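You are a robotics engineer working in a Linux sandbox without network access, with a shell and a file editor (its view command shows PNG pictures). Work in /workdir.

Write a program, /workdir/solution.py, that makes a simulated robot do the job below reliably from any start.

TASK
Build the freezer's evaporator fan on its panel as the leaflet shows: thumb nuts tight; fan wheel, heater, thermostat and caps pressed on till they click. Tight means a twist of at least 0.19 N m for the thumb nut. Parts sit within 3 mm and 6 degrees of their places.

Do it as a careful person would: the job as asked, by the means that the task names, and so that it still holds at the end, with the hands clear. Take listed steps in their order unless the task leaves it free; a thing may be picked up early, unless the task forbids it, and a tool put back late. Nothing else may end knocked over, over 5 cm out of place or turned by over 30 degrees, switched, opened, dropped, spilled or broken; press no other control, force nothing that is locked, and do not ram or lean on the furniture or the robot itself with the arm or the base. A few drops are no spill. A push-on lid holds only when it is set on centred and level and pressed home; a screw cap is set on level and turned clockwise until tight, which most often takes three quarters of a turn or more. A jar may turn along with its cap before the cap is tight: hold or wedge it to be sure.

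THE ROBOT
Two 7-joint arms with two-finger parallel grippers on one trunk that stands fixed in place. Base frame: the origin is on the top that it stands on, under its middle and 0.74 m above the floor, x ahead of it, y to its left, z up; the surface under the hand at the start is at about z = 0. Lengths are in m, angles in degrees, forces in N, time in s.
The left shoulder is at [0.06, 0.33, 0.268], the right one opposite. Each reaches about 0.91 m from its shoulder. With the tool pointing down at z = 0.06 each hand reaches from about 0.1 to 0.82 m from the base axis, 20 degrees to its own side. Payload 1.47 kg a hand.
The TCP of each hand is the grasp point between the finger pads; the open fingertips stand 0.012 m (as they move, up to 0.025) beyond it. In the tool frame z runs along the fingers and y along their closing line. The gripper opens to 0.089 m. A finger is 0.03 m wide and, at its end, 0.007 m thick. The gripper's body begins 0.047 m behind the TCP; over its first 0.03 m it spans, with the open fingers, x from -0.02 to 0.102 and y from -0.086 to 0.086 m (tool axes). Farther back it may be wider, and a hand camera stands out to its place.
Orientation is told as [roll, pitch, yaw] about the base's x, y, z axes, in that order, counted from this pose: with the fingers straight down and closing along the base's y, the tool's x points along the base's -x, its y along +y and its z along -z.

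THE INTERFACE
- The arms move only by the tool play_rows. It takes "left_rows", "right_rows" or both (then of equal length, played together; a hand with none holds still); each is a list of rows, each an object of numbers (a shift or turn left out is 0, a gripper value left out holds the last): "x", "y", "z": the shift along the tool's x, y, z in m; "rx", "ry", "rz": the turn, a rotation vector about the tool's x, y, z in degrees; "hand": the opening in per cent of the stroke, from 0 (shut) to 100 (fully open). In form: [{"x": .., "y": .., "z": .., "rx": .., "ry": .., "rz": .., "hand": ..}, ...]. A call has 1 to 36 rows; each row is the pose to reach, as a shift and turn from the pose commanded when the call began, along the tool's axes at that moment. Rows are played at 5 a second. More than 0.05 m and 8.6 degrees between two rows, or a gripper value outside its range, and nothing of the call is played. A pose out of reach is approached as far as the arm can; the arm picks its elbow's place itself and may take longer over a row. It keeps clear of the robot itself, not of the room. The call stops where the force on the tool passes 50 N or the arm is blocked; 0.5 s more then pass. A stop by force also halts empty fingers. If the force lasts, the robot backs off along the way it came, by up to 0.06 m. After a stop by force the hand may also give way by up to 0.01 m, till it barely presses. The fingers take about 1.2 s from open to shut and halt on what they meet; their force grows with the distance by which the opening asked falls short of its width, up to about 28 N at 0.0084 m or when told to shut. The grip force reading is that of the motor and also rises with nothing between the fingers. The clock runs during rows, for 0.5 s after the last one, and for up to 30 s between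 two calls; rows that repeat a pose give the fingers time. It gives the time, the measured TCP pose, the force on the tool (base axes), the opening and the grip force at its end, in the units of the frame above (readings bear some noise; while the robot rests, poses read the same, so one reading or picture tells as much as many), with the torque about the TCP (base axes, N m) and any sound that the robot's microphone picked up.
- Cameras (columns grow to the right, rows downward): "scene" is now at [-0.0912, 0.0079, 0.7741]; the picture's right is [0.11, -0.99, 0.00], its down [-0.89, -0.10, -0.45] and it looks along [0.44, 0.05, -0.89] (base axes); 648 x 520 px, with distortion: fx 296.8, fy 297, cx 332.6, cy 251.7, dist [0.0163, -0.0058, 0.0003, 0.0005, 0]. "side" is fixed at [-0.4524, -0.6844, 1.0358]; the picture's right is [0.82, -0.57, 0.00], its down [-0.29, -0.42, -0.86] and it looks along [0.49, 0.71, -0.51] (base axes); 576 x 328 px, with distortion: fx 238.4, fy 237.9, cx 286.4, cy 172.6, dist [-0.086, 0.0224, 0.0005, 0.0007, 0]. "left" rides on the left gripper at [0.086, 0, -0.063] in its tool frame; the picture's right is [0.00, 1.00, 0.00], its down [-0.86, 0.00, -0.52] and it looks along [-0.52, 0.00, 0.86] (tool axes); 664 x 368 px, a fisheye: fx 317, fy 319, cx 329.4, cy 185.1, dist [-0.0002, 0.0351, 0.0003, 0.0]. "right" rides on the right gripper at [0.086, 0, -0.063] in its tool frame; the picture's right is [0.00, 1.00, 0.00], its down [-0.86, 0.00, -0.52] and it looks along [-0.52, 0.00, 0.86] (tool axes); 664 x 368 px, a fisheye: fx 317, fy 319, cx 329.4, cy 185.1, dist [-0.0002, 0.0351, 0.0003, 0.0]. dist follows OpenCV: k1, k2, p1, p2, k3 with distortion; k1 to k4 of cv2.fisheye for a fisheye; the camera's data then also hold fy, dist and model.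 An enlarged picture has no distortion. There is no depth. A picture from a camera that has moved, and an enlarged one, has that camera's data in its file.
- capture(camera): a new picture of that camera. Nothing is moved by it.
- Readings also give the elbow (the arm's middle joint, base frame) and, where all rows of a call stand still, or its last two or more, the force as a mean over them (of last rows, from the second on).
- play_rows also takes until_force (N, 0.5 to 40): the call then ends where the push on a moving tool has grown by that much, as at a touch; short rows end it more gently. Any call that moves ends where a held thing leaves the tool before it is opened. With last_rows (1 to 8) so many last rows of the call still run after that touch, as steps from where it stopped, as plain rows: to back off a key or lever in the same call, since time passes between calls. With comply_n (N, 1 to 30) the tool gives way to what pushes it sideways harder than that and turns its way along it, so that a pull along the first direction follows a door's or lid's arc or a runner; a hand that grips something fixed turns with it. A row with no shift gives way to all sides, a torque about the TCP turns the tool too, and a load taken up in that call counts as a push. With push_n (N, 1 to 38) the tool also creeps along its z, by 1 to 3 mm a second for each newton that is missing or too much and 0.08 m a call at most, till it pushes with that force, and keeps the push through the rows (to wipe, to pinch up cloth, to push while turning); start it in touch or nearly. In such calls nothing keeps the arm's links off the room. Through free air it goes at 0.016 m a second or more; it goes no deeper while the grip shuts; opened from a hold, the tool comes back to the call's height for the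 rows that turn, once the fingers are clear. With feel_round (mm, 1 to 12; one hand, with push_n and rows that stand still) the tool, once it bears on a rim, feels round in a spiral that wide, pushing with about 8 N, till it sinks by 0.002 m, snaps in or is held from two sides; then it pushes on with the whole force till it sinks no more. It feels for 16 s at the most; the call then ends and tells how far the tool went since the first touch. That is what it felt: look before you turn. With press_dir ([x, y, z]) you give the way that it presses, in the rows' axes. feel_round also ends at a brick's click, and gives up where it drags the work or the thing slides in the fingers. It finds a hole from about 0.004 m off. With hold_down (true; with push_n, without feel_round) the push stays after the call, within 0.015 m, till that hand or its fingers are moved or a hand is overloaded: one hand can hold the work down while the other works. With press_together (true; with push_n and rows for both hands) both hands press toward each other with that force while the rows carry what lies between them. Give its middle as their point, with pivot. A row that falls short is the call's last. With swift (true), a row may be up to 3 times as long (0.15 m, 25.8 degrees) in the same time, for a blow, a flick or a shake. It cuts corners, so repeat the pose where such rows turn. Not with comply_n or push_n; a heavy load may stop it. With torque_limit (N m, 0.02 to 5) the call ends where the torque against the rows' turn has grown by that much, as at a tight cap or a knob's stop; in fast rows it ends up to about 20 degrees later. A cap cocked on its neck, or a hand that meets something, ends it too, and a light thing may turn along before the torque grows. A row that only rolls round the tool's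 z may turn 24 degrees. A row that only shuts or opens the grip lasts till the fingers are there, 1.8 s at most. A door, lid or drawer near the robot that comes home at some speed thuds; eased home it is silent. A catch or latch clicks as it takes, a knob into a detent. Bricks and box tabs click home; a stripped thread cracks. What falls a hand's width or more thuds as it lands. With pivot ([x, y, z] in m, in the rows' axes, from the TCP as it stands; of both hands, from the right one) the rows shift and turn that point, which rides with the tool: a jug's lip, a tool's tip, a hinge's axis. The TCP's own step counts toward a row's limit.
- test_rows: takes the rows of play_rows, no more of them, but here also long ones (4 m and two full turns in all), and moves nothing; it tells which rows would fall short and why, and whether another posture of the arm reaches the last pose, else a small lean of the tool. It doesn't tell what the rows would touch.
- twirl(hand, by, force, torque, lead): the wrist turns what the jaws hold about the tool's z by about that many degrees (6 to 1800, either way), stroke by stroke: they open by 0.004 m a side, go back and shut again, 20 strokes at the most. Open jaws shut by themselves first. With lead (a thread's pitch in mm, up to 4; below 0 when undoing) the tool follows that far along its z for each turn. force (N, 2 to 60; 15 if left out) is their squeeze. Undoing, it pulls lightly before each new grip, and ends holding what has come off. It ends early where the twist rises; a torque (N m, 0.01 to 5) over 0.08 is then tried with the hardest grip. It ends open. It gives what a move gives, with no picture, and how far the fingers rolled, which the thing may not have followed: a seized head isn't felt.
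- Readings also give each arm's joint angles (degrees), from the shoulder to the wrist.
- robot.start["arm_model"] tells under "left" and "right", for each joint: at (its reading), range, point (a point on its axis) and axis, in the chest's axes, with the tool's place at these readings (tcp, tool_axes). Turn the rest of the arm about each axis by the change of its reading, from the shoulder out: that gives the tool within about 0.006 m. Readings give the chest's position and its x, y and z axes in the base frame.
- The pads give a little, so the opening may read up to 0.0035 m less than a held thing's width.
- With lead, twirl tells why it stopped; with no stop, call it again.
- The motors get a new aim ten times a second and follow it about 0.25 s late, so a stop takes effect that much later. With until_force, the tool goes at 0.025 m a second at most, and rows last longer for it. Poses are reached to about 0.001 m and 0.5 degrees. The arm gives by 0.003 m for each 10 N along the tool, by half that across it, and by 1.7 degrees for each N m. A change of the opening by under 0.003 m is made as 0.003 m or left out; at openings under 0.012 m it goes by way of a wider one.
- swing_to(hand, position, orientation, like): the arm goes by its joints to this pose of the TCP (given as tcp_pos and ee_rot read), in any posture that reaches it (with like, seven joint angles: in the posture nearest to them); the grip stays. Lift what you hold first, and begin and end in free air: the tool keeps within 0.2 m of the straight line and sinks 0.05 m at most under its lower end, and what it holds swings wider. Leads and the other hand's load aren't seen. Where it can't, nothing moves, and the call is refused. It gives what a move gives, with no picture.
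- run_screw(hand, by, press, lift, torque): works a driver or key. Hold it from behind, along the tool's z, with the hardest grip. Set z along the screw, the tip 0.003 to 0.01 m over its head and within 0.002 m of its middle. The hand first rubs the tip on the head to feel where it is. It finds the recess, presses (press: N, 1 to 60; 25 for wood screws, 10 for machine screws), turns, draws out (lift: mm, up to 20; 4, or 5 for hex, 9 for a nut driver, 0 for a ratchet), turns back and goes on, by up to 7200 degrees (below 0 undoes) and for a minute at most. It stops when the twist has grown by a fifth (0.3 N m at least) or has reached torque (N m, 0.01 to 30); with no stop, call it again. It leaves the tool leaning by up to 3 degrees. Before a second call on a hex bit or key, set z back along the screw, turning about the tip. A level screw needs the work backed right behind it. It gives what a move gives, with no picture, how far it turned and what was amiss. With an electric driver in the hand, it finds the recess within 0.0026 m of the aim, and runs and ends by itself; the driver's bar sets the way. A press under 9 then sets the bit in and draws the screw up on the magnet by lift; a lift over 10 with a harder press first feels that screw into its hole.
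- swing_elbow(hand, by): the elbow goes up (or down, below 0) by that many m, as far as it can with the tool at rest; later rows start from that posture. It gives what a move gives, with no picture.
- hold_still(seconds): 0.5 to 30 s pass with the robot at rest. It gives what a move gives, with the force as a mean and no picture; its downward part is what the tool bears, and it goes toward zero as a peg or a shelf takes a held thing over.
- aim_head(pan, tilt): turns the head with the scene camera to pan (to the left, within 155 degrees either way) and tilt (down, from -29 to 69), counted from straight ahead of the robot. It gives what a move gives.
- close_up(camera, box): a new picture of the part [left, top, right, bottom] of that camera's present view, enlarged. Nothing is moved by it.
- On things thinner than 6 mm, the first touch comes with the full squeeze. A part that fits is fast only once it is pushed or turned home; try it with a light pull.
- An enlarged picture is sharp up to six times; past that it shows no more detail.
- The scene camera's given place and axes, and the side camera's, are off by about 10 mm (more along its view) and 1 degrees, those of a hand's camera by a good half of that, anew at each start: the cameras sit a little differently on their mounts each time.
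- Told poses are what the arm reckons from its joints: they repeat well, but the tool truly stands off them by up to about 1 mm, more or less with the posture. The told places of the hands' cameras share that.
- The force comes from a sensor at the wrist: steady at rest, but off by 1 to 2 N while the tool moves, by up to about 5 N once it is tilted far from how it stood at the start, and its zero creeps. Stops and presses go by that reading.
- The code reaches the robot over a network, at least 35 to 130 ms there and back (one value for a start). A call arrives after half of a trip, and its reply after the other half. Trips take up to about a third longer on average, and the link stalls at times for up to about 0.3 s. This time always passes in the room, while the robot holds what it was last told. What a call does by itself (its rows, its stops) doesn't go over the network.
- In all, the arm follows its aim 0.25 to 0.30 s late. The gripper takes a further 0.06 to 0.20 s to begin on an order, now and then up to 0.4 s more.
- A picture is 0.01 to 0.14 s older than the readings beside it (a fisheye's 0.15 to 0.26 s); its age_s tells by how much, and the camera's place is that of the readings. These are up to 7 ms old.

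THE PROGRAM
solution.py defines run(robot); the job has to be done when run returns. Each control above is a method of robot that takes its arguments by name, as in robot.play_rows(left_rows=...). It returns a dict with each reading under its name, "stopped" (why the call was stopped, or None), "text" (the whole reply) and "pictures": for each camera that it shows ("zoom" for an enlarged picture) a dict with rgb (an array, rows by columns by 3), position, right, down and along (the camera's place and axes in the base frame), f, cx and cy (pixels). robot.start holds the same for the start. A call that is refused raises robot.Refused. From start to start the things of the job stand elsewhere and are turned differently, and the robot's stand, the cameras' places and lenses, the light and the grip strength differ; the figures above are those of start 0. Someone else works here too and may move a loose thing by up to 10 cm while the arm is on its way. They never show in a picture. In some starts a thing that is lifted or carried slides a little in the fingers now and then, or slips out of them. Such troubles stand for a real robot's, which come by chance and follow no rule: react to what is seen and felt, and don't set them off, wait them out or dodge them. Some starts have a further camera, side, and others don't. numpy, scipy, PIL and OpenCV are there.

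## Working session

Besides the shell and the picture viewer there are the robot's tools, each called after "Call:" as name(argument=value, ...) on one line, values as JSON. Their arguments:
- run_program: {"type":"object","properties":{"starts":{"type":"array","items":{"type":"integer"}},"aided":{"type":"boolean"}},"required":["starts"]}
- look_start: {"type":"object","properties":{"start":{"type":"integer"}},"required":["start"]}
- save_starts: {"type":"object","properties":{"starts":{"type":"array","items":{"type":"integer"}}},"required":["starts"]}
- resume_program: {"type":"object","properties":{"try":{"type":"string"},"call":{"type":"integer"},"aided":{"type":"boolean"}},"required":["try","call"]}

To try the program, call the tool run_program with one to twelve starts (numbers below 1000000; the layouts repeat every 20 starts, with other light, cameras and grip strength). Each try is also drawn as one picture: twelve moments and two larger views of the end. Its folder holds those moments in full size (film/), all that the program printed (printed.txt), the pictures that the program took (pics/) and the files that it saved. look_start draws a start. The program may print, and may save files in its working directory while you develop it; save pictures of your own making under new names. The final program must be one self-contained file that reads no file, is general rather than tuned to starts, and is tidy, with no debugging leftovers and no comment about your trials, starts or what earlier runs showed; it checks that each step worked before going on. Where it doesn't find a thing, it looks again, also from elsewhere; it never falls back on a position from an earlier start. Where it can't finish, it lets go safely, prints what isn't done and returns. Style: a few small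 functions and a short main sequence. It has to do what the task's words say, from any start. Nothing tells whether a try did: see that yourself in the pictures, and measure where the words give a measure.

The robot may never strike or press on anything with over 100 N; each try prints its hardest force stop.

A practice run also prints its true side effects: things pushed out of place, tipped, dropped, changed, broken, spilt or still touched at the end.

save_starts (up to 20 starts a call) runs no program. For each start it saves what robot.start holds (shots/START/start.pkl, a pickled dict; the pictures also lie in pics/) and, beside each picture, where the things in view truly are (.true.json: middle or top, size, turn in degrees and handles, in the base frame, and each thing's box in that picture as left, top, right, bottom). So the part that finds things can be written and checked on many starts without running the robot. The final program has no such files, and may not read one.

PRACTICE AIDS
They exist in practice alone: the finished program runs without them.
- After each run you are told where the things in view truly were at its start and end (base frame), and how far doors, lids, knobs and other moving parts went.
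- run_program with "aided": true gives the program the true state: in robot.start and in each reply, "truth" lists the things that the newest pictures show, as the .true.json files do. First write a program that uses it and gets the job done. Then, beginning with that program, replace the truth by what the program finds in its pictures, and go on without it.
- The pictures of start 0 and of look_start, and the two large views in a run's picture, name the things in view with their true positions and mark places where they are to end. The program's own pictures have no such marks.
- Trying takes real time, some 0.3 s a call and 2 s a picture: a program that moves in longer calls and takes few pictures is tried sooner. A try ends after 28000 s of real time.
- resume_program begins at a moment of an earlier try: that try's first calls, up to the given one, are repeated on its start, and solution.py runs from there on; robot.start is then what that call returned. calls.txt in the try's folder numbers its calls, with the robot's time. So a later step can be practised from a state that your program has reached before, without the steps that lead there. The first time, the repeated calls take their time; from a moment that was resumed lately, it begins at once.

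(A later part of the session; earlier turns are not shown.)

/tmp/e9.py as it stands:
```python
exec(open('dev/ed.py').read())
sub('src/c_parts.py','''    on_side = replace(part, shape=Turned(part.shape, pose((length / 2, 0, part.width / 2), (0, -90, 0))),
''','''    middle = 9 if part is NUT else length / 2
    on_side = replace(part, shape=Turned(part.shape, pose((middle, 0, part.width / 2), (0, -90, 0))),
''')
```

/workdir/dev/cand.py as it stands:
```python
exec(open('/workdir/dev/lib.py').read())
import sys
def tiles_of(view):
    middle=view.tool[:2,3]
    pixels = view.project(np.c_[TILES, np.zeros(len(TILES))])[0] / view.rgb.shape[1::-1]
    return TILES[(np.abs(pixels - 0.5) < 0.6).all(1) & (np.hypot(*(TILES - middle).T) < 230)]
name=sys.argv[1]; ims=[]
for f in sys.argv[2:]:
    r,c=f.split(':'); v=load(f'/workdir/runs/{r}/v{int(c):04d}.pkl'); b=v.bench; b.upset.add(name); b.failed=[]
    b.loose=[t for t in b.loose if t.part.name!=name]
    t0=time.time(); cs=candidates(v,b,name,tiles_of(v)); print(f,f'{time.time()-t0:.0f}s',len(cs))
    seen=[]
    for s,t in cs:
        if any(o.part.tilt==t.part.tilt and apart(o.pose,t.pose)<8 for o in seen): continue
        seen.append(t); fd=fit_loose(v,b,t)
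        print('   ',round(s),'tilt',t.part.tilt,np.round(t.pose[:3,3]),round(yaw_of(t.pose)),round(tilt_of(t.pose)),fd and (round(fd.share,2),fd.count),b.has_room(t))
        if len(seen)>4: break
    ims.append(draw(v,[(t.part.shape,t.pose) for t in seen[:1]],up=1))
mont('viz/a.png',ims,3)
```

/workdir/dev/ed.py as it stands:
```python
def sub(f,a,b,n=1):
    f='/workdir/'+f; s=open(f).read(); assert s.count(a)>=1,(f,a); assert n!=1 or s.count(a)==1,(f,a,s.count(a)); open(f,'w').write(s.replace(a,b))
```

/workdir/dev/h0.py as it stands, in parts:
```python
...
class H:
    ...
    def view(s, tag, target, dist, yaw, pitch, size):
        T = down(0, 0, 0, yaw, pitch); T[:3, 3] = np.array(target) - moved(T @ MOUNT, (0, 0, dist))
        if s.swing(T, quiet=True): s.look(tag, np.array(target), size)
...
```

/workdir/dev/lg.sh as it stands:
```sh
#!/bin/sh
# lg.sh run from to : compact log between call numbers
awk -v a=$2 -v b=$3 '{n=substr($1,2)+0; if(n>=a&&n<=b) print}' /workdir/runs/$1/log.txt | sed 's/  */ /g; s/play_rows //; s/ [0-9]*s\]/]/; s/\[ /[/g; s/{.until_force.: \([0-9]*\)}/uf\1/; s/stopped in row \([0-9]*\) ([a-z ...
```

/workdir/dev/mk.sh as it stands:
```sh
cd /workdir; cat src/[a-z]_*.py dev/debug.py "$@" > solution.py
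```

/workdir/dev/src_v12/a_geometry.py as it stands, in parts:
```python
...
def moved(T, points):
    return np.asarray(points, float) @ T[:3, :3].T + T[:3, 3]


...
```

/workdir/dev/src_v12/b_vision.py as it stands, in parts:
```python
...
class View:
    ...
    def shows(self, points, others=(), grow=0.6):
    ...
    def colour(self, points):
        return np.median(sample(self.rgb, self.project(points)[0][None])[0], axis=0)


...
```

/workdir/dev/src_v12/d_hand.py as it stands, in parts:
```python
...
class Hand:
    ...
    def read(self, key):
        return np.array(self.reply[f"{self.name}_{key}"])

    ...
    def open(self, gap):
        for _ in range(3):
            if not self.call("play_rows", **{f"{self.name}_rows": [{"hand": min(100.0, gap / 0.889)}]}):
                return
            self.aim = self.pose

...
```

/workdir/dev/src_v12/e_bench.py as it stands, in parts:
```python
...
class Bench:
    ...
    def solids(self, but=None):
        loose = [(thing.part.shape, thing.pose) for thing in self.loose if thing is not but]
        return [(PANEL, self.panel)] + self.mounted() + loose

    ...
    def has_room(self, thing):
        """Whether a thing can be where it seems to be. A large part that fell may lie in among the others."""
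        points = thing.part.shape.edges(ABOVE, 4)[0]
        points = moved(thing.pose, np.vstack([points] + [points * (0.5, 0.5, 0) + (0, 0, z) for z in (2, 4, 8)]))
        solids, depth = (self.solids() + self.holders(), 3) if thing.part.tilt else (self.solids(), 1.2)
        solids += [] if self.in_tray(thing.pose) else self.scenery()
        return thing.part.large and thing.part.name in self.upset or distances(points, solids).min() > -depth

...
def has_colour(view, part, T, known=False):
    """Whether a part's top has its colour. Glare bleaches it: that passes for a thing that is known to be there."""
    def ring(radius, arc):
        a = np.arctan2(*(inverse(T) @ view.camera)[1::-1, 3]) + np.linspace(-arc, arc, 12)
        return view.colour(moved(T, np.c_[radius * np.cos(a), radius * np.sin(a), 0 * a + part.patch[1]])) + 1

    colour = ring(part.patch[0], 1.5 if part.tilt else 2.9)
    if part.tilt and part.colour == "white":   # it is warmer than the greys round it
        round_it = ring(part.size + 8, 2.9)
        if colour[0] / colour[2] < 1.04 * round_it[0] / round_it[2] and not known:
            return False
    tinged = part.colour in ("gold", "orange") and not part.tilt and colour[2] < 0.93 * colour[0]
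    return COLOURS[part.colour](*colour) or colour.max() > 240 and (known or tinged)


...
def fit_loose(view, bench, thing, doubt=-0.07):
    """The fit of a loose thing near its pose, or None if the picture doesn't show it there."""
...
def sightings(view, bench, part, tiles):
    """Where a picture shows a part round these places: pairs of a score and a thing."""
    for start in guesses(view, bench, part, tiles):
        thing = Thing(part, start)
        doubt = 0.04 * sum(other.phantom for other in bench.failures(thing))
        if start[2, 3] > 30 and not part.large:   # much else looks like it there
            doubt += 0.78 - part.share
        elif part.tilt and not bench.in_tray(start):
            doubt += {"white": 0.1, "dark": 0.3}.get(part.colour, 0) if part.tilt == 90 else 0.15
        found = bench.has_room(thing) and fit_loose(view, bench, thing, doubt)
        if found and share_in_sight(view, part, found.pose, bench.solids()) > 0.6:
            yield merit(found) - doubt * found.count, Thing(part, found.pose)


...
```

```bash
cd /workdir; cat > /tmp/e.py <<'E'
exec(open('/workdir/dev/ed.py').read())
sub('src/e_bench.py','''    if part.tilt and part.colour == "white":   # it is warmer than the greys round it
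        round_it = ring(part.size + 8, 2.9)
        if colour[0] / colour[2] < 1.04 * round_it[0] / round_it[2] and not known:
            return False
''','''    if part.tilt and not known:   # a white part is warmer than the greys round it, a black one darker
        contrast = colour / ring(part.size + 8, 2.9)
        if part.colour == "white" and contrast[0] < 1.04 * contrast[2] or part.colour == "dark" and contrast[1] > 0.75:
            return False
''')
sub('src/e_bench.py','''{"white": 0.1, "dark": 0.3}.get(part.colour, 0) if part.tilt == 90 else 0.15
        found = bench.has_room(thing) and fit_loose(view, bench, thing, doubt)
''','''{"white": 0.1, "dark": 0.05}.get(part.colour, 0) if part.tilt == 90 else 0.15
        covered = part.tilt and not view.shows(moved(start, [(0, 0, part.patch[1])]), bench.solids())[0]
        found = not covered and bench.has_room(thing) and fit_loose(view, bench, thing, doubt)
''')
E
python3 /tmp/e.py; python3 dev/cand.py bush 049_start23:128 049_start23:194 049_start23:206 049_start23:214; grep -l "bush tilt 90" runs/*/log.txt
```

```text
049_start23:128 4s 1
    11 tilt 90 [301. 162.  12.] 46 0 (0.58, 60) True
049_start23:194 4s 0
049_start23:206 5s 4
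    18 tilt 90 [ 238. -234.    4.] 49 0 (0.64, 53) True
    12 tilt 90 [ 246. -241.    4.] 51 0 (0.53, 53) True
    6 tilt 90 [282.  28.  50.] 0 0 (0.78, 41) True
049_start23:214 4s 4
    24 tilt 60 [ 366. -283.    4.] 89 0 (0.74, 54) True
    23 tilt 60 [ 418. -228.    4.] -173 0 (0.72, 54) True
    18 tilt 60 [ 381. -282.    4.] 95 0 (0.61, 54) True
runs/049_start23/log.txt
runs/049_start24/log.txt
```

View /workdir/viz/a.png

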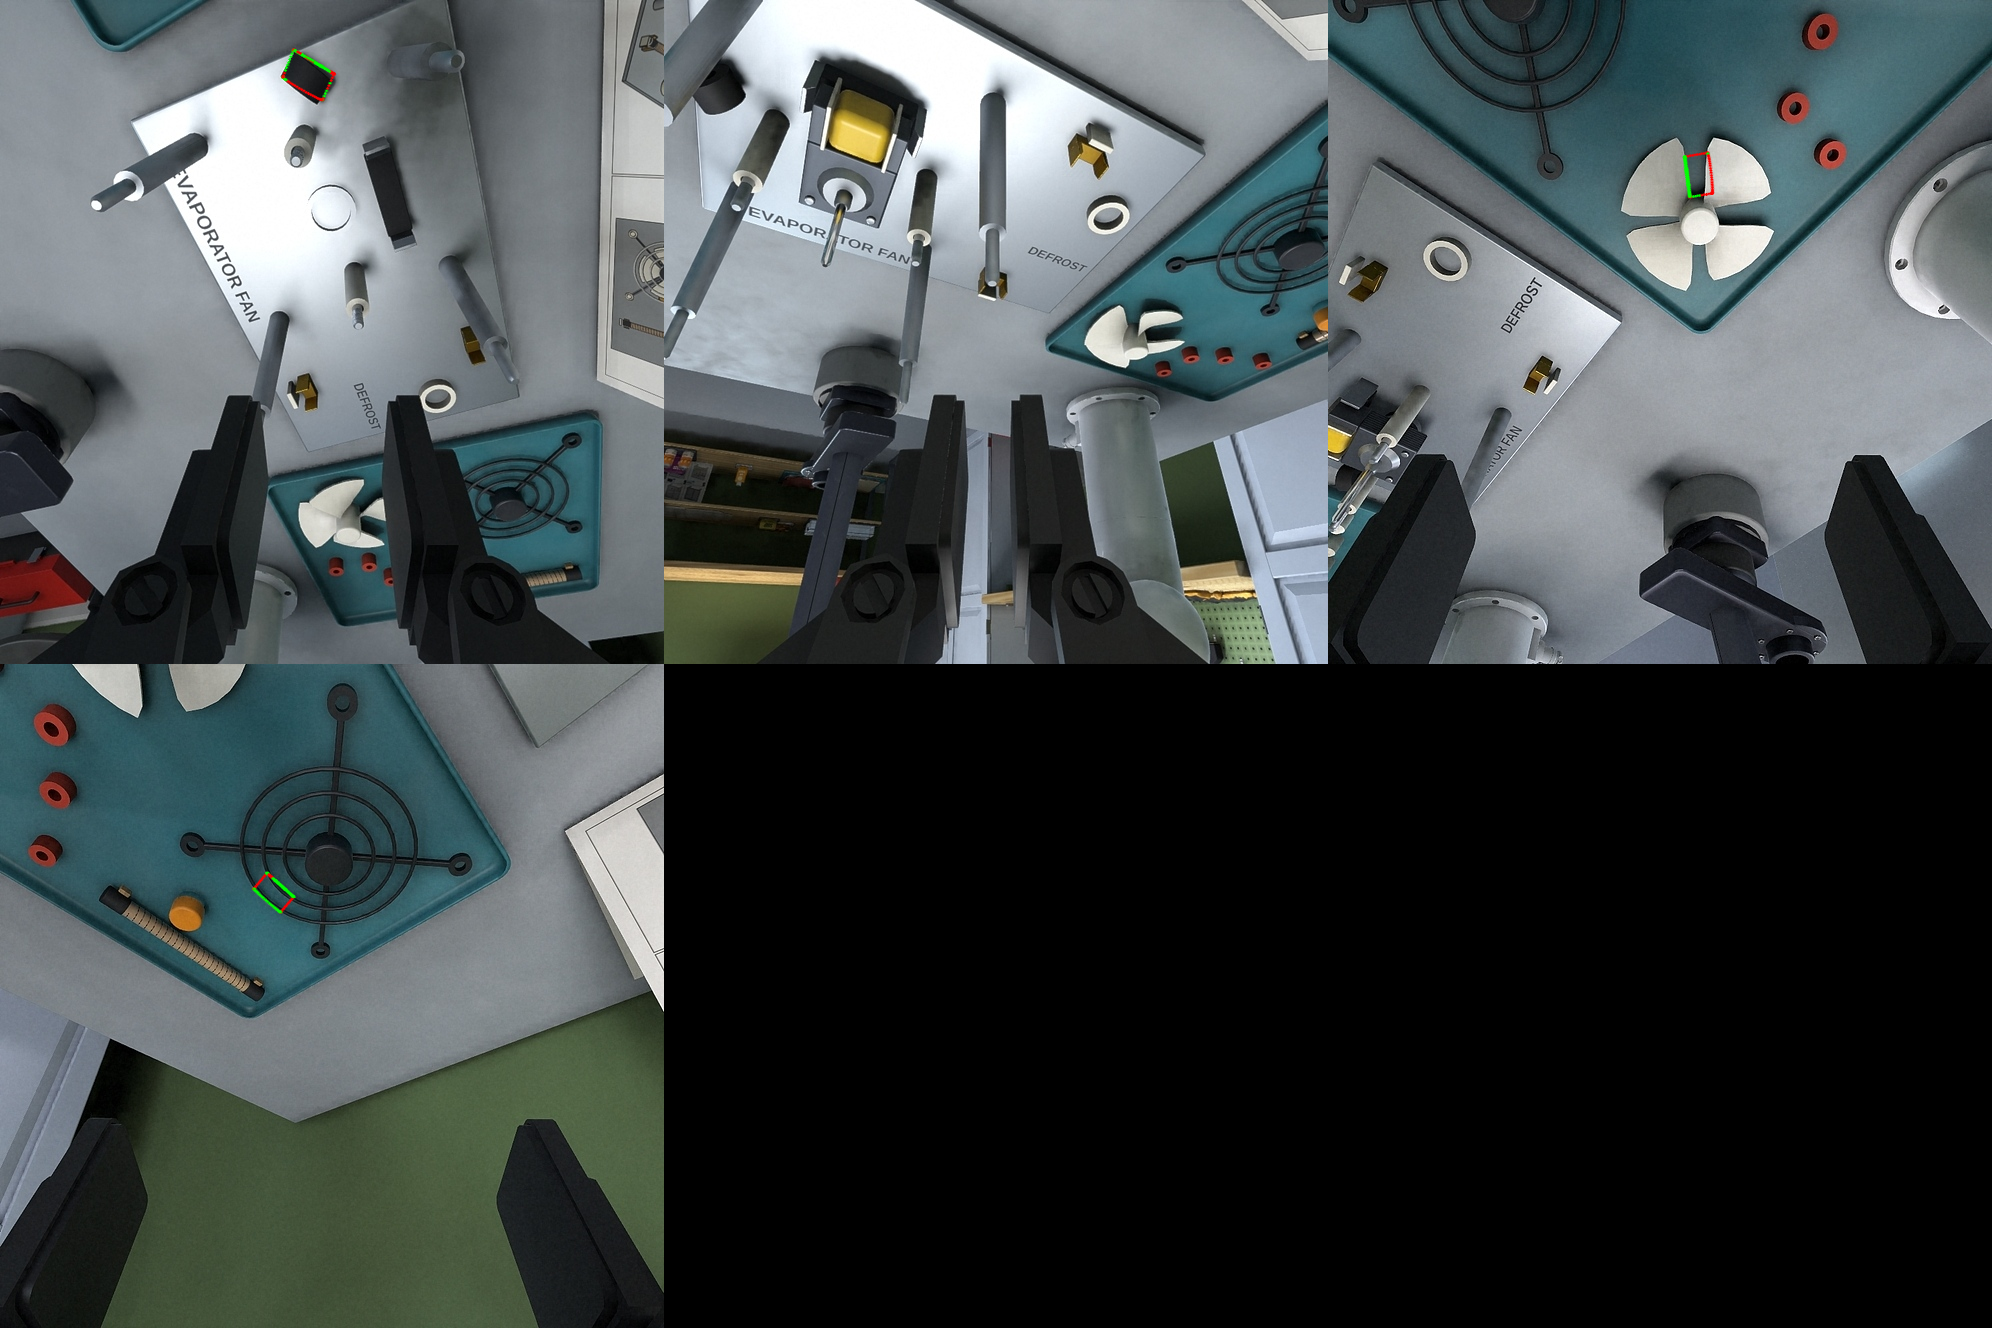

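```bash
cd /workdir; cat > /tmp/e.py <<'E'
exec(open('/workdir/dev/ed.py').read())
sub('src/e_bench.py','''    if part.tilt and not known:   # a white part is warmer than the greys round it, a black one darker
        contrast = colour / ring(part.size + 8, 2.9)
        if part.colour == "white" and contrast[0] < 1.04 * contrast[2] or part.colour == "dark" and contrast[1] > 0.75:
            return False
''','''    if part.tilt and not known:   # a white part is warmer than the greys round it, a black one darker all over
        round_it = ring(part.size + 8, 2.9)
        if part.colour == "white" and colour[0] / colour[2] < 1.04 * round_it[0] / round_it[2]:
            return False
        if part.colour == "dark" and max(ring(radius, 2.9)[1] for radius in (1, 3.5, 6)) > 0.65 * round_it[1]:
            return False
''')
E
python3 /tmp/e.py; python3 dev/cand.py bush 049_start23:128 049_start23:194 049_start23:206 049_start23:214; grep -E "SEEN bush|TRUTH" runs/049_start24/log.txt | head -8 | cut -c1-160
```

```text
049_start23:128 4s 1
    11 tilt 90 [301. 162.  12.] 46 0 (0.58, 60) True
049_start23:194 5s 0
049_start23:206 5s 4
    18 tilt 90 [ 238. -234.    4.] 49 0 (0.64, 53) True
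    12 tilt 90 [ 246. -241.    4.] 51 0 (0.53, 53) True
    6 tilt 90 [282.  28.  50.] 0 0 (0.78, 41) True
049_start23:214 4s 0
[24 91s] SEEN bush tilt 0 31@[325. 378.   4.] 31@[324. 378.   4.] 32@[324. 436.   4.] 32@[324. 436.   4.]
[188 345s] TRUTH [382, 121, 23]/90 [373, 85, 19]/0
[190 356s] SEEN bush tilt 60 16@[185. 441.   4.]
[190 356s] TRUTH [382, 121, 23]/90 [373, 85, 19]/0
[192 365s] TRUTH [382, 121, 23]/90 [373, 85, 19]/0
[208 402s] TRUTH [382, 121, 23]/90 [373, 85, 19]/0
[210 413s] SEEN bush tilt 60 17@[185. 380.   4.]
[210 413s] TRUTH [382, 121, 23]/90 [373, 85, 19]/0
```

```bash
cd /workdir; cp -r src dev/src_v12b; sed -i 's/^CHANCE, SMALL, MOMENTS = .*/CHANCE, SMALL, MOMENTS = {"motor": .1, "strap": .1, "spacer": .3, "bush": .3, "thumb nut": .9, "fan wheel": .1, "thermostat": .5, "heater": .2, "guard": .2}, .15, [.85, .06, .03, .03, .03]/' dev/e11.py; sh dev/mk.sh dev/e9.py dev/e11.py; python3 -c "import ast;ast.parse(open('solution.py').read())"
```

```text
(no output)
```

Call:
run_program(starts=[26,27,28,29,30,31,32,33], aided=true)

```text
start 26: the program ran to its end; ended at 1668 s after 800 calls; force stops 0; side effects: none; picture: runs/050_start26/film.png
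truly, at the start (base frame, m): fan panel middle [0.326, 0.041, 0.073], turned 153.0 degrees; motor bush middle [0.384, 0.437, 0.011], turned -98.0 degrees; motor bush middle [0.376, 0.38, 0.011], turned -98.0 degrees; fan motor middle [0.397, 0.291, 0.053], turned -98.0 degrees; long spacer middle [0.444, 0.431, 0.032], turned -98.0 degrees; long spacer middle [0.436, 0.376, 0.032], turned -98.0 degrees; motor strap middle [0.258, 0.337, 0.009], turned -98.0 degrees; fan guard middle [0.424, -0.224, 0.012], turned -90.0 degrees; red grommet middle [0.347, -0.321, 0.01], turned 125.0 degrees; red grommet middle [0.314, -0.359, 0.01], turned -103.0 degrees; red grommet middle [0.326, -0.273, 0.01], turned -76.0 degrees; red grommet middle [0.398, -0.326, 0.01], turned 19.0 degrees; thumb nut middle [0.327, 0.443, 0.011], turned -98.0 degrees; thumb nut middle [0.271, 0.451, 0.011], turned -98.0 degrees; evaporator fan wheel middle [0.268, -0.197, 0.019], turned -90.0 degrees; push cap middle [0.317, 0.359, 0.014], turned -98.0 degrees
truly, at the end (base frame, m): fan panel middle [0.326, 0.041, 0.073], turned 153.0 degrees; motor bush middle [0.376, 0.017, 0.061], turned -175.0 degrees; motor bush middle [0.376, 0.016, 0.019], turned -145.0 degrees; fan motor middle [0.37, 0.004, 0.063], turned 153.0 degrees; long spacer middle [0.416, -0.006, 0.04], turned 144.0 degrees; long spacer middle [0.335, 0.037, 0.04], turned -156.0 degrees; motor strap middle [0.376, 0.015, 0.073], turned 152.0 degrees; fan guard middle [0.374, 0.016, 0.136], turned -117.0 degrees; red grommet middle [0.289, -0.012, 0.122], turned 100.0 degrees; red grommet middle [0.462, 0.043, 0.122], turned 69.0 degrees; thumb nut middle [0.334, 0.037, 0.084], turned 97.0 degrees; thumb nut middle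 [0.416, -0.006, 0.084], turned 179.0 degrees; evaporator fan wheel middle [0.376, 0.016, 0.108], turned -117.0 degrees; push cap middle [0.348, 0.102, 0.142], turned -166.0 degrees; push cap middle [0.461, 0.043, 0.142], turned -124.0 degrees; push cap middle [0.289, -0.012, 0.142], turned -166.0 degrees
DROPS {0: 'lift', 6: 'lift', 7: 'lift', 9: 'lift', 14: 'high'}
[40] spacer: the part slipped out of the fingers
[257] thumb nut: the part slipped out of the fingers
[324] thumb nut: the part slipped out of the fingers
[417] thermostat: things no longer lie as they did
[433] thermostat: the part slipped out of the fingers
[631] grommet: the part slipped out of the fingers
[799] The fan is built.

start 27: the program ran to its end; ended at 1683 s after 849 calls; force stops 0; side effects: none; picture: runs/050_start27/film.png
truly, at the start (base frame, m): fan panel middle [0.337, 0.034, 0.073], turned -169.0 degrees; motor bush middle [0.322, 0.446, 0.011], turned -83.0 degrees; motor bush middle [0.329, 0.388, 0.011], turned -83.0 degrees; fan motor middle [0.373, 0.308, 0.053], turned -83.0 degrees; long spacer middle [0.381, 0.455, 0.032], turned -83.0 degrees; long spacer middle [0.388, 0.4, 0.032], turned -83.0 degrees; motor strap middle [0.227, 0.315, 0.009], turned -83.0 degrees; fan guard middle [0.426, -0.24, 0.012], turned -90.0 degrees; red grommet middle [0.402, -0.336, 0.01], turned -91.0 degrees; red grommet middle [0.407, -0.139, 0.006], turned 94.0 degrees; red grommet middle [0.278, -0.397, 0.01], turned 128.0 degrees; red grommet middle [0.261, -0.305, 0.01], turned 8.0 degrees; thumb nut middle [0.265, 0.435, 0.011], turned -83.0 degrees; thumb nut middle [0.209, 0.429, 0.011], turned -83.0 degrees; evaporator fan wheel middle [0.27, -0.214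, 0.019], turned -90.0 degrees; push cap middle [0.278, 0.351, 0.014], turned -83.0 degrees
truly, at the end (base frame, m): fan panel middle [0.338, 0.034, 0.073], turned -169.0 degrees; motor bush middle [0.393, 0.045, 0.061], turned 179.0 degrees; motor bush middle [0.392, 0.045, 0.019], turned -92.0 degrees; fan motor middle [0.395, 0.032, 0.063], turned -169.0 degrees; long spacer middle [0.437, 0.053, 0.04], turned -162.0 degrees; long spacer middle [0.347, 0.035, 0.04], turned 179.0 degrees; motor strap middle [0.392, 0.044, 0.073], turned -169.0 degrees; fan guard middle [0.391, 0.044, 0.136], turned -79.0 degrees; red grommet middle [0.442, 0.12, 0.122], turned -22.0 degrees; red grommet middle [0.341, -0.03, 0.122], turned 145.0 degrees; red grommet middle [0.317, 0.095, 0.122], turned -23.0 degrees; red grommet middle [0.467, -0.006, 0.122], turned 108.0 degrees; thumb nut middle [0.437, 0.053, 0.084], turned 154.0 degrees; thumb nut middle [0.201, 0.458, 0.017], turned 113.0 degrees; evaporator fan wheel middle [0.392, 0.046, 0.108], turned -79.0 degrees; push cap middle [0.317, 0.095, 0.142], turned 77.0 degrees
DROPS {0: 'lift', 7: 'lift', 9: 'lift'}
[40] spacer: the part slipped out of the fingers
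[315] thumb nut: the part slipped out of the fingers
[317] thumb nut: the arm can't get there
[323] thumb nut: the arm can't get there
[323] thumb nut: the arm can't get there
[323] thumb nut: the arm can't get there
[331] thumb nut: the part is not on its seat
[335] thumb nut: the arm can't get there
[336] thumb nut: the arm can't get there
[336] thumb nut: the arm can't get there
[336] thumb nut: the arm can't get there
[344] thumb nut: the part is not on its seat
[348] thumb nut: the arm can't get there
[349] thumb nut: the arm can't get there
[349] thumb nut: the arm can't get there
[349] thumb nut: the arm can't get there
[357] thumb nut: the part is not on its seat
[361] thumb nut: the arm can't get there
[362] thumb nut: the arm can't get there
[362] thumb nut: the arm can't get there
[362] thumb nut: the arm can't get there
[370] thumb nut: the part is not on its seat
[374] thumb nut: the arm can't get there
[375] thumb nut: the arm can't get there
[375] thumb nut: the arm can't get there
[375] thumb nut: the arm can't get there
[383] thumb nut: the part is not on its seat
[387] thumb nut: the arm can't get there
[388] thumb nut: the arm can't get there
[388] thumb nut: the arm can't get there
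[388] FAILED 7 the thumb nut could not be put on
[442] thermostat: the part slipped out of the fingers
[628] grommet: things no longer lie as they did
[848] The fan is built.

start 28: the program ran to its end; ended at 2942 s after 970 calls; force stops 0; side effects: none; picture: runs/050_start28/film.png
truly, at the start (base frame, m): fan panel middle [0.368, 0.026, 0.073], turned -95.0 degrees; motor bush middle [0.388, 0.453, 0.011], turned -99.0 degrees; motor bush middle [0.379, 0.395, 0.011], turned -99.0 degrees; fan motor middle [0.4, 0.306, 0.053], turned -99.0 degrees; long spacer middle [0.447, 0.446, 0.032], turned -99.0 degrees; long spacer middle [0.439, 0.391, 0.032], turned -99.0 degrees; motor strap middle [0.261, 0.352, 0.009], turned -99.0 degrees; fan guard middle [0.426, -0.24, 0.012], turned -90.0 degrees; red grommet middle [0.286, -0.291, 0.01], turned -95.0 degrees; red grommet middle [0.283, -0.393, 0.01], turned -123.0 degrees; red grommet middle [0.248, -0.305, 0.01], turned -117.0 degrees; red grommet middle [0.271, -0.341, 0.01], turned -90.0 degrees; thumb nut middle [0.33, 0.458, 0.011], turned -99.0 degrees; thumb nut middle [0.274, 0.467, 0.011], turned -99.0 degrees; evaporator fan wheel middle [0.27, -0.214, 0.019], turned -90.0 degrees; push cap middle [0.32, 0.374, 0.014], turned -99.0 degrees
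truly, at the end (base frame, m): fan panel middle [0.368, 0.027, 0.073], turned -95.0 degrees; motor bush middle [0.374, 0.082, 0.061], turned 67.0 degrees; motor bush middle [0.374, 0.082, 0.019], turned 105.0 degrees; fan motor middle [0.388, 0.081, 0.063], turned -96.0 degrees; long spacer middle [0.369, 0.035, 0.04], turned -164.0 degrees; long spacer middle [0.378, 0.127, 0.04], turned -144.0 degrees; motor strap middle [0.374, 0.081, 0.073], turned 85.0 degrees; fan guard middle [0.455, -0.103, 0.023], turned 152.0 degrees; red grommet middle [0.315, 0.151, 0.122], turned 172.0 degrees; red grommet middle [0.431, 0.012, 0.122], turned -56.0 degrees; red grommet middle [0.304, 0.024, 0.122], turned -168.0 degrees; red grommet middle [0.443, 0.14, 0.122], turned 147.0 degrees; thumb nut middle [0.38, 0.024, 0.024], turned -162.0 degrees; thumb nut middle [0.377, 0.127, 0.084], turned -43.0 degrees; evaporator fan wheel middle [0.374, 0.082, 0.108], turned -96.0 degrees; push cap middle [0.32, 0.374, 0.014], turned -99.0 degrees
DROPS {4: 'lift', 6: 'lift', 7: 'over', 15: 'path', 17: 'path'}
[172] bush: the part slipped out of the fingers
[186] bush: the part is not on its seat
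[279] thumb nut: the part slipped out of the fingers
[374] thumb nut: the part lies otherwise than it seemed
[414] thumb nut: the part slipped out of the fingers
[422] thumb nut: the part is not on its seat
[424] thumb nut: the arm can't get there
[425] thumb nut: the arm can't get there
[433] thumb nut: the fingers did not get to the part
[443] thumb nut: the fingers did not get to the part
[452] thumb nut: the fingers did not get to the part
[461] thumb nut: the fingers did not get to the part
[471] thumb nut: the fingers did not get to the part
[481] thumb nut: the fingers did not get to the part
[490] thumb nut: the fingers did not get to the part
[499] thumb nut: the fingers did not get to the part
[509] thumb nut: the fingers did not get to the part
[519] thumb nut: the fingers did not get to the part
[528] thumb nut: the fingers did not get to the part
[535] thumb nut: the part lies otherwise than it seemed
[537] thumb nut: the arm can't get there
[537] thumb nut: the arm can't get there
[545] thumb nut: the fingers did not get to the part
[554] thumb nut: the fingers did not get to the part
[564] thumb nut: the fingers did not get to the part
[565] FAILED 7 the thumb nut could not be put on
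[843] guard: the part slipped out of the fingers
[852] guard: the part is not on its seat
[887] guard: the fingers missed the part
[897] guard: the part is not on its seat
[969] FAILED 15 no guard was found
[969] Stopped: no guard was found. Not put on: guard, cap, cap, cap, cap

start 29: the program ran to its end; ended at 2118 s after 1008 calls; force stops 0; side effects: none; picture: runs/050_start29/film.png
truly, at the start (base frame, m): fan panel middle [0.222, 0.06, 0.073], turned 169.0 degrees; motor bush middle [0.31, 0.442, 0.011], turned -84.0 degrees; motor bush middle [0.316, 0.385, 0.011], turned -84.0 degrees; fan motor middle [0.359, 0.304, 0.053], turned -84.0 degrees; long spacer middle [0.37, 0.451, 0.032], turned -84.0 degrees; long spacer middle [0.375, 0.396, 0.032], turned -84.0 degrees; motor strap middle [0.213, 0.314, 0.009], turned -84.0 degrees; fan guard middle [0.376, -0.24, 0.012], turned -90.0 degrees; red grommet middle [0.19, -0.302, 0.01], turned -2.0 degrees; red grommet middle [0.278, -0.323, 0.01], turned -4.0 degrees; red grommet middle [0.238, -0.296, 0.01], turned -113.0 degrees; red grommet middle [0.35, -0.34, 0.01], turned 17.0 degrees; thumb nut middle [0.253, 0.433, 0.011], turned -84.0 degrees; thumb nut middle [0.197, 0.428, 0.011], turned -84.0 degrees; evaporator fan wheel middle [0.22, -0.214, 0.019], turned -90.0 degrees; push cap middle [0.265, 0.349, 0.014], turned -84.0 degrees
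truly, at the end (base frame, m): fan panel middle [0.222, 0.06, 0.073], turned 169.0 degrees; motor bush middle [0.277, 0.049, 0.061], turned 155.0 degrees; motor bush middle [0.276, 0.05, 0.019], turned -75.0 degrees; fan motor middle [0.274, 0.036, 0.063], turned 169.0 degrees; long spacer middle [0.231, 0.059, 0.04], turned 112.0 degrees; long spacer middle [0.322, 0.04, 0.04], turned -135.0 degrees; motor strap middle [0.277, 0.048, 0.073], turned 169.0 degrees; fan guard middle [0.276, 0.049, 0.136], turned -101.0 degrees; red grommet middle [0.201, -0.001, 0.122], turned 147.0 degrees; thumb nut middle [0.321, 0.04, 0.084], turned -33.0 degrees; thumb nut middle [0.231, 0.058, 0.084], turned 64.0 degrees; evaporator fan wheel middle [0.277, 0.049, 0.108], turned 79.0 degrees; push cap middle [0.201, -0.001, 0.142], turned -136.0 degrees; push cap middle [0.352, 0.099, 0.142], turned -175.0 degrees; push cap middle [0.326, -0.026, 0.142], turned 135.0 degrees; push cap middle [0.226, 0.124, 0.142], turned -119.0 degrees
DROPS {1: 'lift', 6: 'lift', 7: 'lift', 9: 'lift', 18: 'path'}
[70] spacer: the part slipped out of the fingers
[252] thumb nut: the part slipped out of the fingers
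[270] thumb nut: the part slipped out of the fingers
[336] thumb nut: the fingers missed the part
[412] thumb nut: the part slipped out of the fingers
[420] thumb nut: the part lies otherwise than it seemed
[534] thermostat: the part slipped out of the fingers
[939] cap: the part slipped out of the fingers
[1007] The fan is built.

start 30: the program ran to its end; ended at 1944 s after 874 calls; force stops 0; side effects: none; picture: runs/050_start30/film.png
truly, at the start (base frame, m): fan panel middle [0.335, 0.023, 0.073], turned -86.0 degrees; motor bush middle [0.367, 0.425, 0.011], turned -83.0 degrees; motor bush middle [0.374, 0.368, 0.011], turned -83.0 degrees; fan motor middle [0.419, 0.288, 0.053], turned -83.0 degrees; long spacer middle [0.426, 0.435, 0.032], turned -83.0 degrees; long spacer middle [0.433, 0.38, 0.032], turned -83.0 degrees; motor strap middle [0.273, 0.295, 0.009], turned -83.0 degrees; fan guard middle [0.426, -0.24, 0.012], turned -90.0 degrees; red grommet middle [0.305, -0.384, 0.01], turned -23.0 degrees; red grommet middle [0.408, -0.342, 0.01], turned 29.0 degrees; red grommet middle [0.234, -0.321, 0.01], turned -93.0 degrees; red grommet middle [0.356, -0.341, 0.01], turned -142.0 degrees; thumb nut middle [0.31, 0.415, 0.011], turned -83.0 degrees; thumb nut middle [0.254, 0.408, 0.011], turned -83.0 degrees; evaporator fan wheel middle [0.27, -0.214, 0.019], turned -90.0 degrees; push cap middle [0.323, 0.331, 0.014], turned -83.0 degrees
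truly, at the end (base frame, m): fan panel middle [0.335, 0.022, 0.073], turned -86.0 degrees; motor bush middle [0.331, 0.077, 0.061], turned 122.0 degrees; motor bush middle [0.331, 0.077, 0.019], turned 32.0 degrees; fan motor middle [0.345, 0.078, 0.063], turned -86.0 degrees; long spacer middle [0.335, 0.031, 0.04], turned -78.0 degrees; long spacer middle [0.328, 0.123, 0.04], turned -49.0 degrees; motor strap middle [0.331, 0.077, 0.073], turned 95.0 degrees; fan guard middle [0.331, 0.077, 0.136], turned 4.0 degrees; red grommet middle [0.39, 0.146, 0.122], turned 129.0 degrees; red grommet middle [0.262, 0.136, 0.122], turned 163.0 degrees; red grommet middle [0.271, 0.008, 0.122], turned 51.0 degrees; red grommet middle [0.4, 0.018, 0.122], turned -53.0 degrees; thumb nut middle [0.327, 0.123, 0.084], turned -148.0 degrees; thumb nut middle [0.334, 0.031, 0.084], turned -114.0 degrees; evaporator fan wheel middle [0.331, 0.077, 0.108], turned -86.0 degrees; push cap middle [0.272, 0.008, 0.142], turned 153.0 degrees
DROPS {6: 'high', 7: 'path', 12: 'lift', 15: 'high'}
[237] thumb nut: the part slipped out of the fingers
[294] thumb nut: the part slipped out of the fingers
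[301] thumb nut: the part is not on its seat
[303] thumb nut: the arm can't get there
[304] thumb nut: the arm can't get there
[304] thumb nut: the arm can't get there
[304] thumb nut: the arm can't get there
[312] thumb nut: the part is not on its seat
[326] thumb nut: the part is not where it was
[334] thumb nut: the part is not where it was
[583] grommet: the part slipped out of the fingers
[598] grommet: the part is not on its seat
[729] guard: the part slipped out of the fingers
[873] The fan is built.

start 31: the program ran to its end; ended at 2057 s after 956 calls; force stops 0; side effects: none; picture: runs/050_start31/film.png
truly, at the start (base frame, m): fan panel middle [0.24, 0.032, 0.073], turned -34.0 degrees; motor bush middle [0.318, 0.442, 0.011], turned -83.0 degrees; motor bush middle [0.325, 0.384, 0.011], turned -83.0 degrees; fan motor middle [0.369, 0.304, 0.053], turned -83.0 degrees; long spacer middle [0.377, 0.451, 0.032], turned -83.0 degrees; long spacer middle [0.384, 0.396, 0.032], turned -83.0 degrees; motor strap middle [0.223, 0.311, 0.009], turned -83.0 degrees; fan guard middle [0.426, -0.24, 0.012], turned -90.0 degrees; red grommet middle [0.311, -0.298, 0.01], turned -90.0 degrees; red grommet middle [0.422, -0.337, 0.01], turned 38.0 degrees; red grommet middle [0.259, -0.399, 0.01], turned -41.0 degrees; red grommet middle [0.251, -0.294, 0.01], turned 154.0 degrees; thumb nut middle [0.26, 0.432, 0.011], turned -83.0 degrees; thumb nut middle [0.205, 0.425, 0.011], turned -83.0 degrees; evaporator fan wheel middle [0.27, -0.214, 0.019], turned -90.0 degrees; push cap middle [0.274, 0.348, 0.014], turned -83.0 degrees
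truly, at the end (base frame, m): fan panel middle [0.24, 0.032, 0.073], turned -34.0 degrees; motor bush middle [0.195, 0.063, 0.019], turned -6.0 degrees; motor bush middle [0.195, 0.062, 0.061], turned -82.0 degrees; fan motor middle [0.203, 0.074, 0.063], turned -34.0 degrees; long spacer middle [0.157, 0.089, 0.04], turned 123.0 degrees; long spacer middle [0.233, 0.037, 0.04], turned 163.0 degrees; motor strap middle [0.195, 0.062, 0.073], turned -34.0 degrees; fan guard middle [0.195, 0.062, 0.136], turned 56.0 degrees; red grommet middle [0.106, 0.045, 0.122], turned 30.0 degrees; red grommet middle [0.212, -0.026, 0.122], turned -138.0 degrees; red grommet middle [0.284, 0.08, 0.122], turned 77.0 degrees; red grommet middle [0.178, 0.152, 0.122], turned 32.0 degrees; thumb nut middle [0.233, 0.037, 0.084], turned 14.0 degrees; thumb nut middle [0.157, 0.088, 0.084], turned 159.0 degrees; evaporator fan wheel middle [0.195, 0.062, 0.108], turned -34.0 degrees; push cap middle [0.212, -0.026, 0.142], turned 53.0 degrees
DROPS {0: 'lift', 2: 'lift', 4: 'lift', 6: 'lift', 7: 'lift', 9: 'lift', 11: 'lift'}
[40] spacer: the part slipped out of the fingers
[124] bush: the part slipped out of the fingers
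[138] bush: the part is not on its seat
[223] bush: the part slipped out of the fingers
[237] bush: the part is not on its seat
[325] thumb nut: the part slipped out of the fingers
[392] thumb nut: the part slipped out of the fingers
[498] thermostat: the part slipped out of the fingers
[604] grommet: the part slipped out of the fingers
[619] grommet: the part is not on its seat
[955] The fan is built.

start 32: the program ran to its end; ended at 1898 s after 926 calls; force stops 0; side effects: none; picture: runs/050_start32/film.png
truly, at the start (base frame, m): fan panel middle [0.295, 0.033, 0.073], turned -87.0 degrees; motor bush middle [0.367, 0.449, 0.011], turned -88.0 degrees; motor bush middle [0.369, 0.391, 0.011], turned -88.0 degrees; fan motor middle [0.405, 0.307, 0.053], turned -88.0 degrees; long spacer middle [0.427, 0.453, 0.032], turned -88.0 degrees; long spacer middle [0.428, 0.398, 0.032], turned -88.0 degrees; motor strap middle [0.26, 0.328, 0.009], turned -88.0 degrees; fan guard middle [0.426, -0.24, 0.012], turned -90.0 degrees; red grommet middle [0.298, -0.38, 0.01], turned -107.0 degrees; red grommet middle [0.346, -0.336, 0.01], turned 57.0 degrees; red grommet middle [0.248, -0.289, 0.01], turned -69.0 degrees; red grommet middle [0.252, -0.345, 0.01], turned -35.0 degrees; thumb nut middle [0.309, 0.445, 0.011], turned -88.0 degrees; thumb nut middle [0.253, 0.443, 0.011], turned -88.0 degrees; evaporator fan wheel middle [0.27, -0.214, 0.019], turned -90.0 degrees; push cap middle [0.314, 0.36, 0.014], turned -88.0 degrees
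truly, at the end (base frame, m): fan panel middle [0.295, 0.033, 0.073], turned -87.0 degrees; motor bush middle [0.292, 0.088, 0.061], turned 114.0 degrees; motor bush middle [0.293, 0.088, 0.019], turned 164.0 degrees; fan motor middle [0.306, 0.089, 0.063], turned -88.0 degrees; long spacer middle [0.294, 0.043, 0.04], turned -87.0 degrees; long spacer middle [0.29, 0.134, 0.04], turned -95.0 degrees; motor strap middle [0.292, 0.088, 0.073], turned -87.0 degrees; fan guard middle [0.292, 0.087, 0.136], turned -87.0 degrees; red grommet middle [0.232, 0.021, 0.122], turned 131.0 degrees; red grommet middle [0.36, 0.028, 0.122], turned 133.0 degrees; thumb nut middle [0.29, 0.134, 0.084], turned 68.0 degrees; thumb nut middle [0.294, 0.042, 0.084], turned -5.0 degrees; evaporator fan wheel middle [0.292, 0.089, 0.108], turned -88.0 degrees; push cap middle [0.353, 0.155, 0.142], turned -26.0 degrees; push cap middle [0.225, 0.149, 0.142], turned -75.0 degrees; push cap middle [0.231, 0.021, 0.142], turned -126.0 degrees
DROPS {6: 'lift', 9: 'lift', 14: 'over'}
[187] strap: the part is not where it was
[237] thumb nut: the part slipped out of the fingers
[260] thumb nut: the part slipped out of the fingers
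[428] thermostat: the part slipped out of the fingers
[438] thermostat: things no longer lie as they did
[469] thermostat: the part lies otherwise than it seemed
[686] grommet: the part slipped out of the fingers
[701] grommet: the part is not on its seat
[764] guard: the part slipped out of the fingers
[925] The fan is built.

start 33: the program ran to its end; ended at 1804 s after 882 calls; force stops 0; side effects: none; picture: runs/050_start33/film.png
truly, at the start (base frame, m): fan panel middle [0.346, 0.052, 0.073], turned 178.0 degrees; motor bush middle [0.332, 0.443, 0.011], turned -82.0 degrees; motor bush middle [0.339, 0.385, 0.011], turned -82.0 degrees; fan motor middle [0.384, 0.305, 0.053], turned -82.0 degrees; long spacer middle [0.391, 0.453, 0.032], turned -82.0 degrees; long spacer middle [0.398, 0.398, 0.032], turned -82.0 degrees; motor strap middle [0.238, 0.311, 0.009], turned -82.0 degrees; fan guard middle [0.426, -0.24, 0.012], turned -90.0 degrees; red grommet middle [0.311, -0.298, 0.01], turned -90.0 degrees; red grommet middle [0.269, -0.128, 0.006], turned -89.0 degrees; red grommet middle [0.271, -0.298, 0.01], turned -90.0 degrees; red grommet middle [0.271, -0.341, 0.01], turned -90.0 degrees; thumb nut middle [0.275, 0.432, 0.011], turned -82.0 degrees; thumb nut middle [0.219, 0.425, 0.011], turned -82.0 degrees; evaporator fan wheel middle [0.257, -0.214, 0.019], turned -94.0 degrees; push cap middle [0.289, 0.348, 0.014], turned -82.0 degrees
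truly, at the end (base frame, m): fan panel middle [0.346, 0.052, 0.073], turned 178.0 degrees; motor bush middle [0.402, 0.052, 0.061], turned -34.0 degrees; motor bush middle [0.402, 0.051, 0.019], turned -64.0 degrees; fan motor middle [0.402, 0.038, 0.063], turned 179.0 degrees; long spacer middle [0.356, 0.052, 0.04], turned 165.0 degrees; long spacer middle [0.448, 0.049, 0.04], turned -174.0 degrees; motor strap middle [0.402, 0.05, 0.073], turned 178.0 degrees; fan guard middle [0.401, 0.051, 0.136], turned -92.0 degrees; red grommet middle [0.336, -0.011, 0.122], turned 150.0 degrees; thumb nut middle [0.447, 0.049, 0.084], turned 122.0 degrees; thumb nut middle [0.355, 0.052, 0.084], turned -45.0 degrees; evaporator fan wheel middle [0.402, 0.052, 0.108], turned -91.0 degrees; push cap middle [0.463, -0.015, 0.142], turned 81.0 degrees; push cap middle [0.467, 0.112, 0.142], turned 24.0 degrees; push cap middle [0.339, 0.117, 0.142], turned 139.0 degrees; push cap middle [0.335, -0.011, 0.142], turned -24.0 degrees
DROPS {4: 'lift', 7: 'lift', 10: 'lift', 18: 'lift'}
[49] spacer: the part slipped out of the fingers
[170] bush: the part slipped out of the fingers
[184] bush: the part is not on its seat
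[231] strap: the part is not where it was
[245] strap: the part slipped out of the fingers
[353] thumb nut: the part slipped out of the fingers
[491] heater: the part slipped out of the fingers
[790] cap: the part slipped out of the fingers
[796] cap: things no longer lie as they did
[805] cap: the part is not on its seat
[881] The fan is built.
```

```bash
cd /workdir; grep -l "hardest press" runs/050*/log.txt; sh dev/lg.sh 050_start27 312 336 170 | grep -v "fit "; ls runs/050_start27/v03[1-3]*.jpg
```

```text
[312] [209.5 428.8 232.9] [-0.2, 0.1, 0.1] F [-0.1, -1.1, 1.1] gap 28.3 heard: thud
[313] hold_still {'seconds': 0.5} [240.3 -519.9 300. ] [-0.2, 0.1, -179.9] F [-0.2, 0.5, 0.2] gap 88.8 
[314] [209.5 428.8 232.8] [-0.2, 0.1, 0.1] F [-0.2, -1.0, 1.2] gap 0.0 
[315] [209.5 428.8 232.8] [-0.2, 0.1, 0.1] F [-0.1, -1.1, 1.1] gap 32.0 
[315] PRINT thumb nut: the part slipped out of the fingers
[316] [209.1 428.8 245.2] [-0.2, 0.1, 0.0] F [0.0, -1.1, 0.8] gap 32.0 
[317] SEEN thumb nut tilt 30 19@[201. 460. 4.] 18@[201. 460. 4.]
[317] SEEN thumb nut tilt 150 26@[200. 458. 4.] 25@[201. 460. 4.]
[317] TRUTH [437, 53, 84]/0 [201, 458, 17]/142
[317] PRINT thumb nut: the arm can't get there
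[318] swing_to [350.8 394.5 359.3] [35.7, -54.3, -30.4] F [-0.5, -1.6, 2.6] gap 32.0 [2 -60 0 150 157 -31 4]
[319] swing_to [431. 347.7 511.1] [103.9, -53.7, -107.1] F [-0.7, -1.2, 3.3] gap 32.0 [0 -60 0 150 145 10 0]
[320] swing_to [433.6 330.7 536.6] [92.8, -9.7, -107.0] F [-0.6, -1.2, 3.1] gap 32.0 [-1 -60 0 150 100 17 0]
[321] swing_to [433. 320.5 528.9] [73.9, 37.3, -115.3] F [-0.6, -1.1, 3.2] gap 32.0 [0 -60 0 150 50 20 0]
[322] swing_to [413.1 330.3 437.3] [0.1, 50.0, -180.0] F [-0.2, -1.3, 2.7] gap 32.0 [0 -60 0 150 0 40 0]
[323] swing_to [239.7 519.9 299.7] [0.1, 0.2, 179.9] F [0.1, -1.0, 0.9] gap 32.0 [-48 -44 1 142 1 82 -48]
[323] PRINT thumb nut: the arm can't get there
[323] PRINT thumb nut: the arm can't get there
[323] PRINT thumb nut: the arm can't get there
[324] SEEN grommet tilt 0 26@[280. -398. 4.]
[324] TRUTH [437, 53, 84]/0 [201, 458, 17]/142
[325] [240. 520. 300.] [0.0, 0.1, 179.9] F [-0.1, -1.1, 1.0] gap 34.7 
[326] swing_to [345.9 36.2 244.6] [-0.1, 0.1, 60.3] F [-0.1, -0.4, 0.9] gap 34.7 [44 -12 2 127 0 65 -74]
[327] CROWD 21 dislike 3 lean 0
[329] uf5 [346.9 35.2 128.9] [-0.1, 0.0, 60.2] F [0.0, -0.6, 1.2] gap 34.7 
[331] SEATED thumb nut none
[331] PRINT thumb nut: the part is not on its seat
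[332] [346.9 35.8 244.9] [-0.1, 0.0, 60.2] F [0.1, -0.9, 1.2] gap 34.7 
[333] TRUTH [437, 53, 84]/0 [201, 458, 17]/142
[334] swing_to [329.8 330.1 244.8] [-0.1, 0.2, 90.1] F [-0.3, -0.8, 1.3] gap 34.7 [1 -42 -1 150 -1 72 -89]
[335] SEEN thumb nut tilt 30 26@[202. 458. 4.]
[335] SEEN thumb nut tilt 60 17@[202. 459. 4.] 15@[202. 458. 3.]
[335] SEEN thumb nut tilt 90 13@[202. 457. 4.]
[335] SEEN thumb nut tilt 150 29@[202. 459. 4.]
[335] TRUTH [437, 53, 84]/0 [201, 458, 17]/142
[335] PRINT thumb nut: the arm can't get there
[336] swing_to [239.6 520. 300.3] [0.1, 0.0, -179.8] F [0.0, -0.9, 1.0] gap 34.7 [-48 -44 1 141 1 82 -47]
[336] PRINT thumb nut: the arm can't get there
[336] PRINT thumb nut: the arm can't get there
[336] PRINT thumb nut: the arm can't get there
runs/050_start27/v0317.jpg
runs/050_start27/v0324.jpg
runs/050_start27/v0328.jpg
runs/050_start27/v0330.jpg
runs/050_start27/v0331.jpg
runs/050_start27/v0333.jpg
runs/050_start27/v0335.jpg
runs/050_start27/v0337.jpg
```

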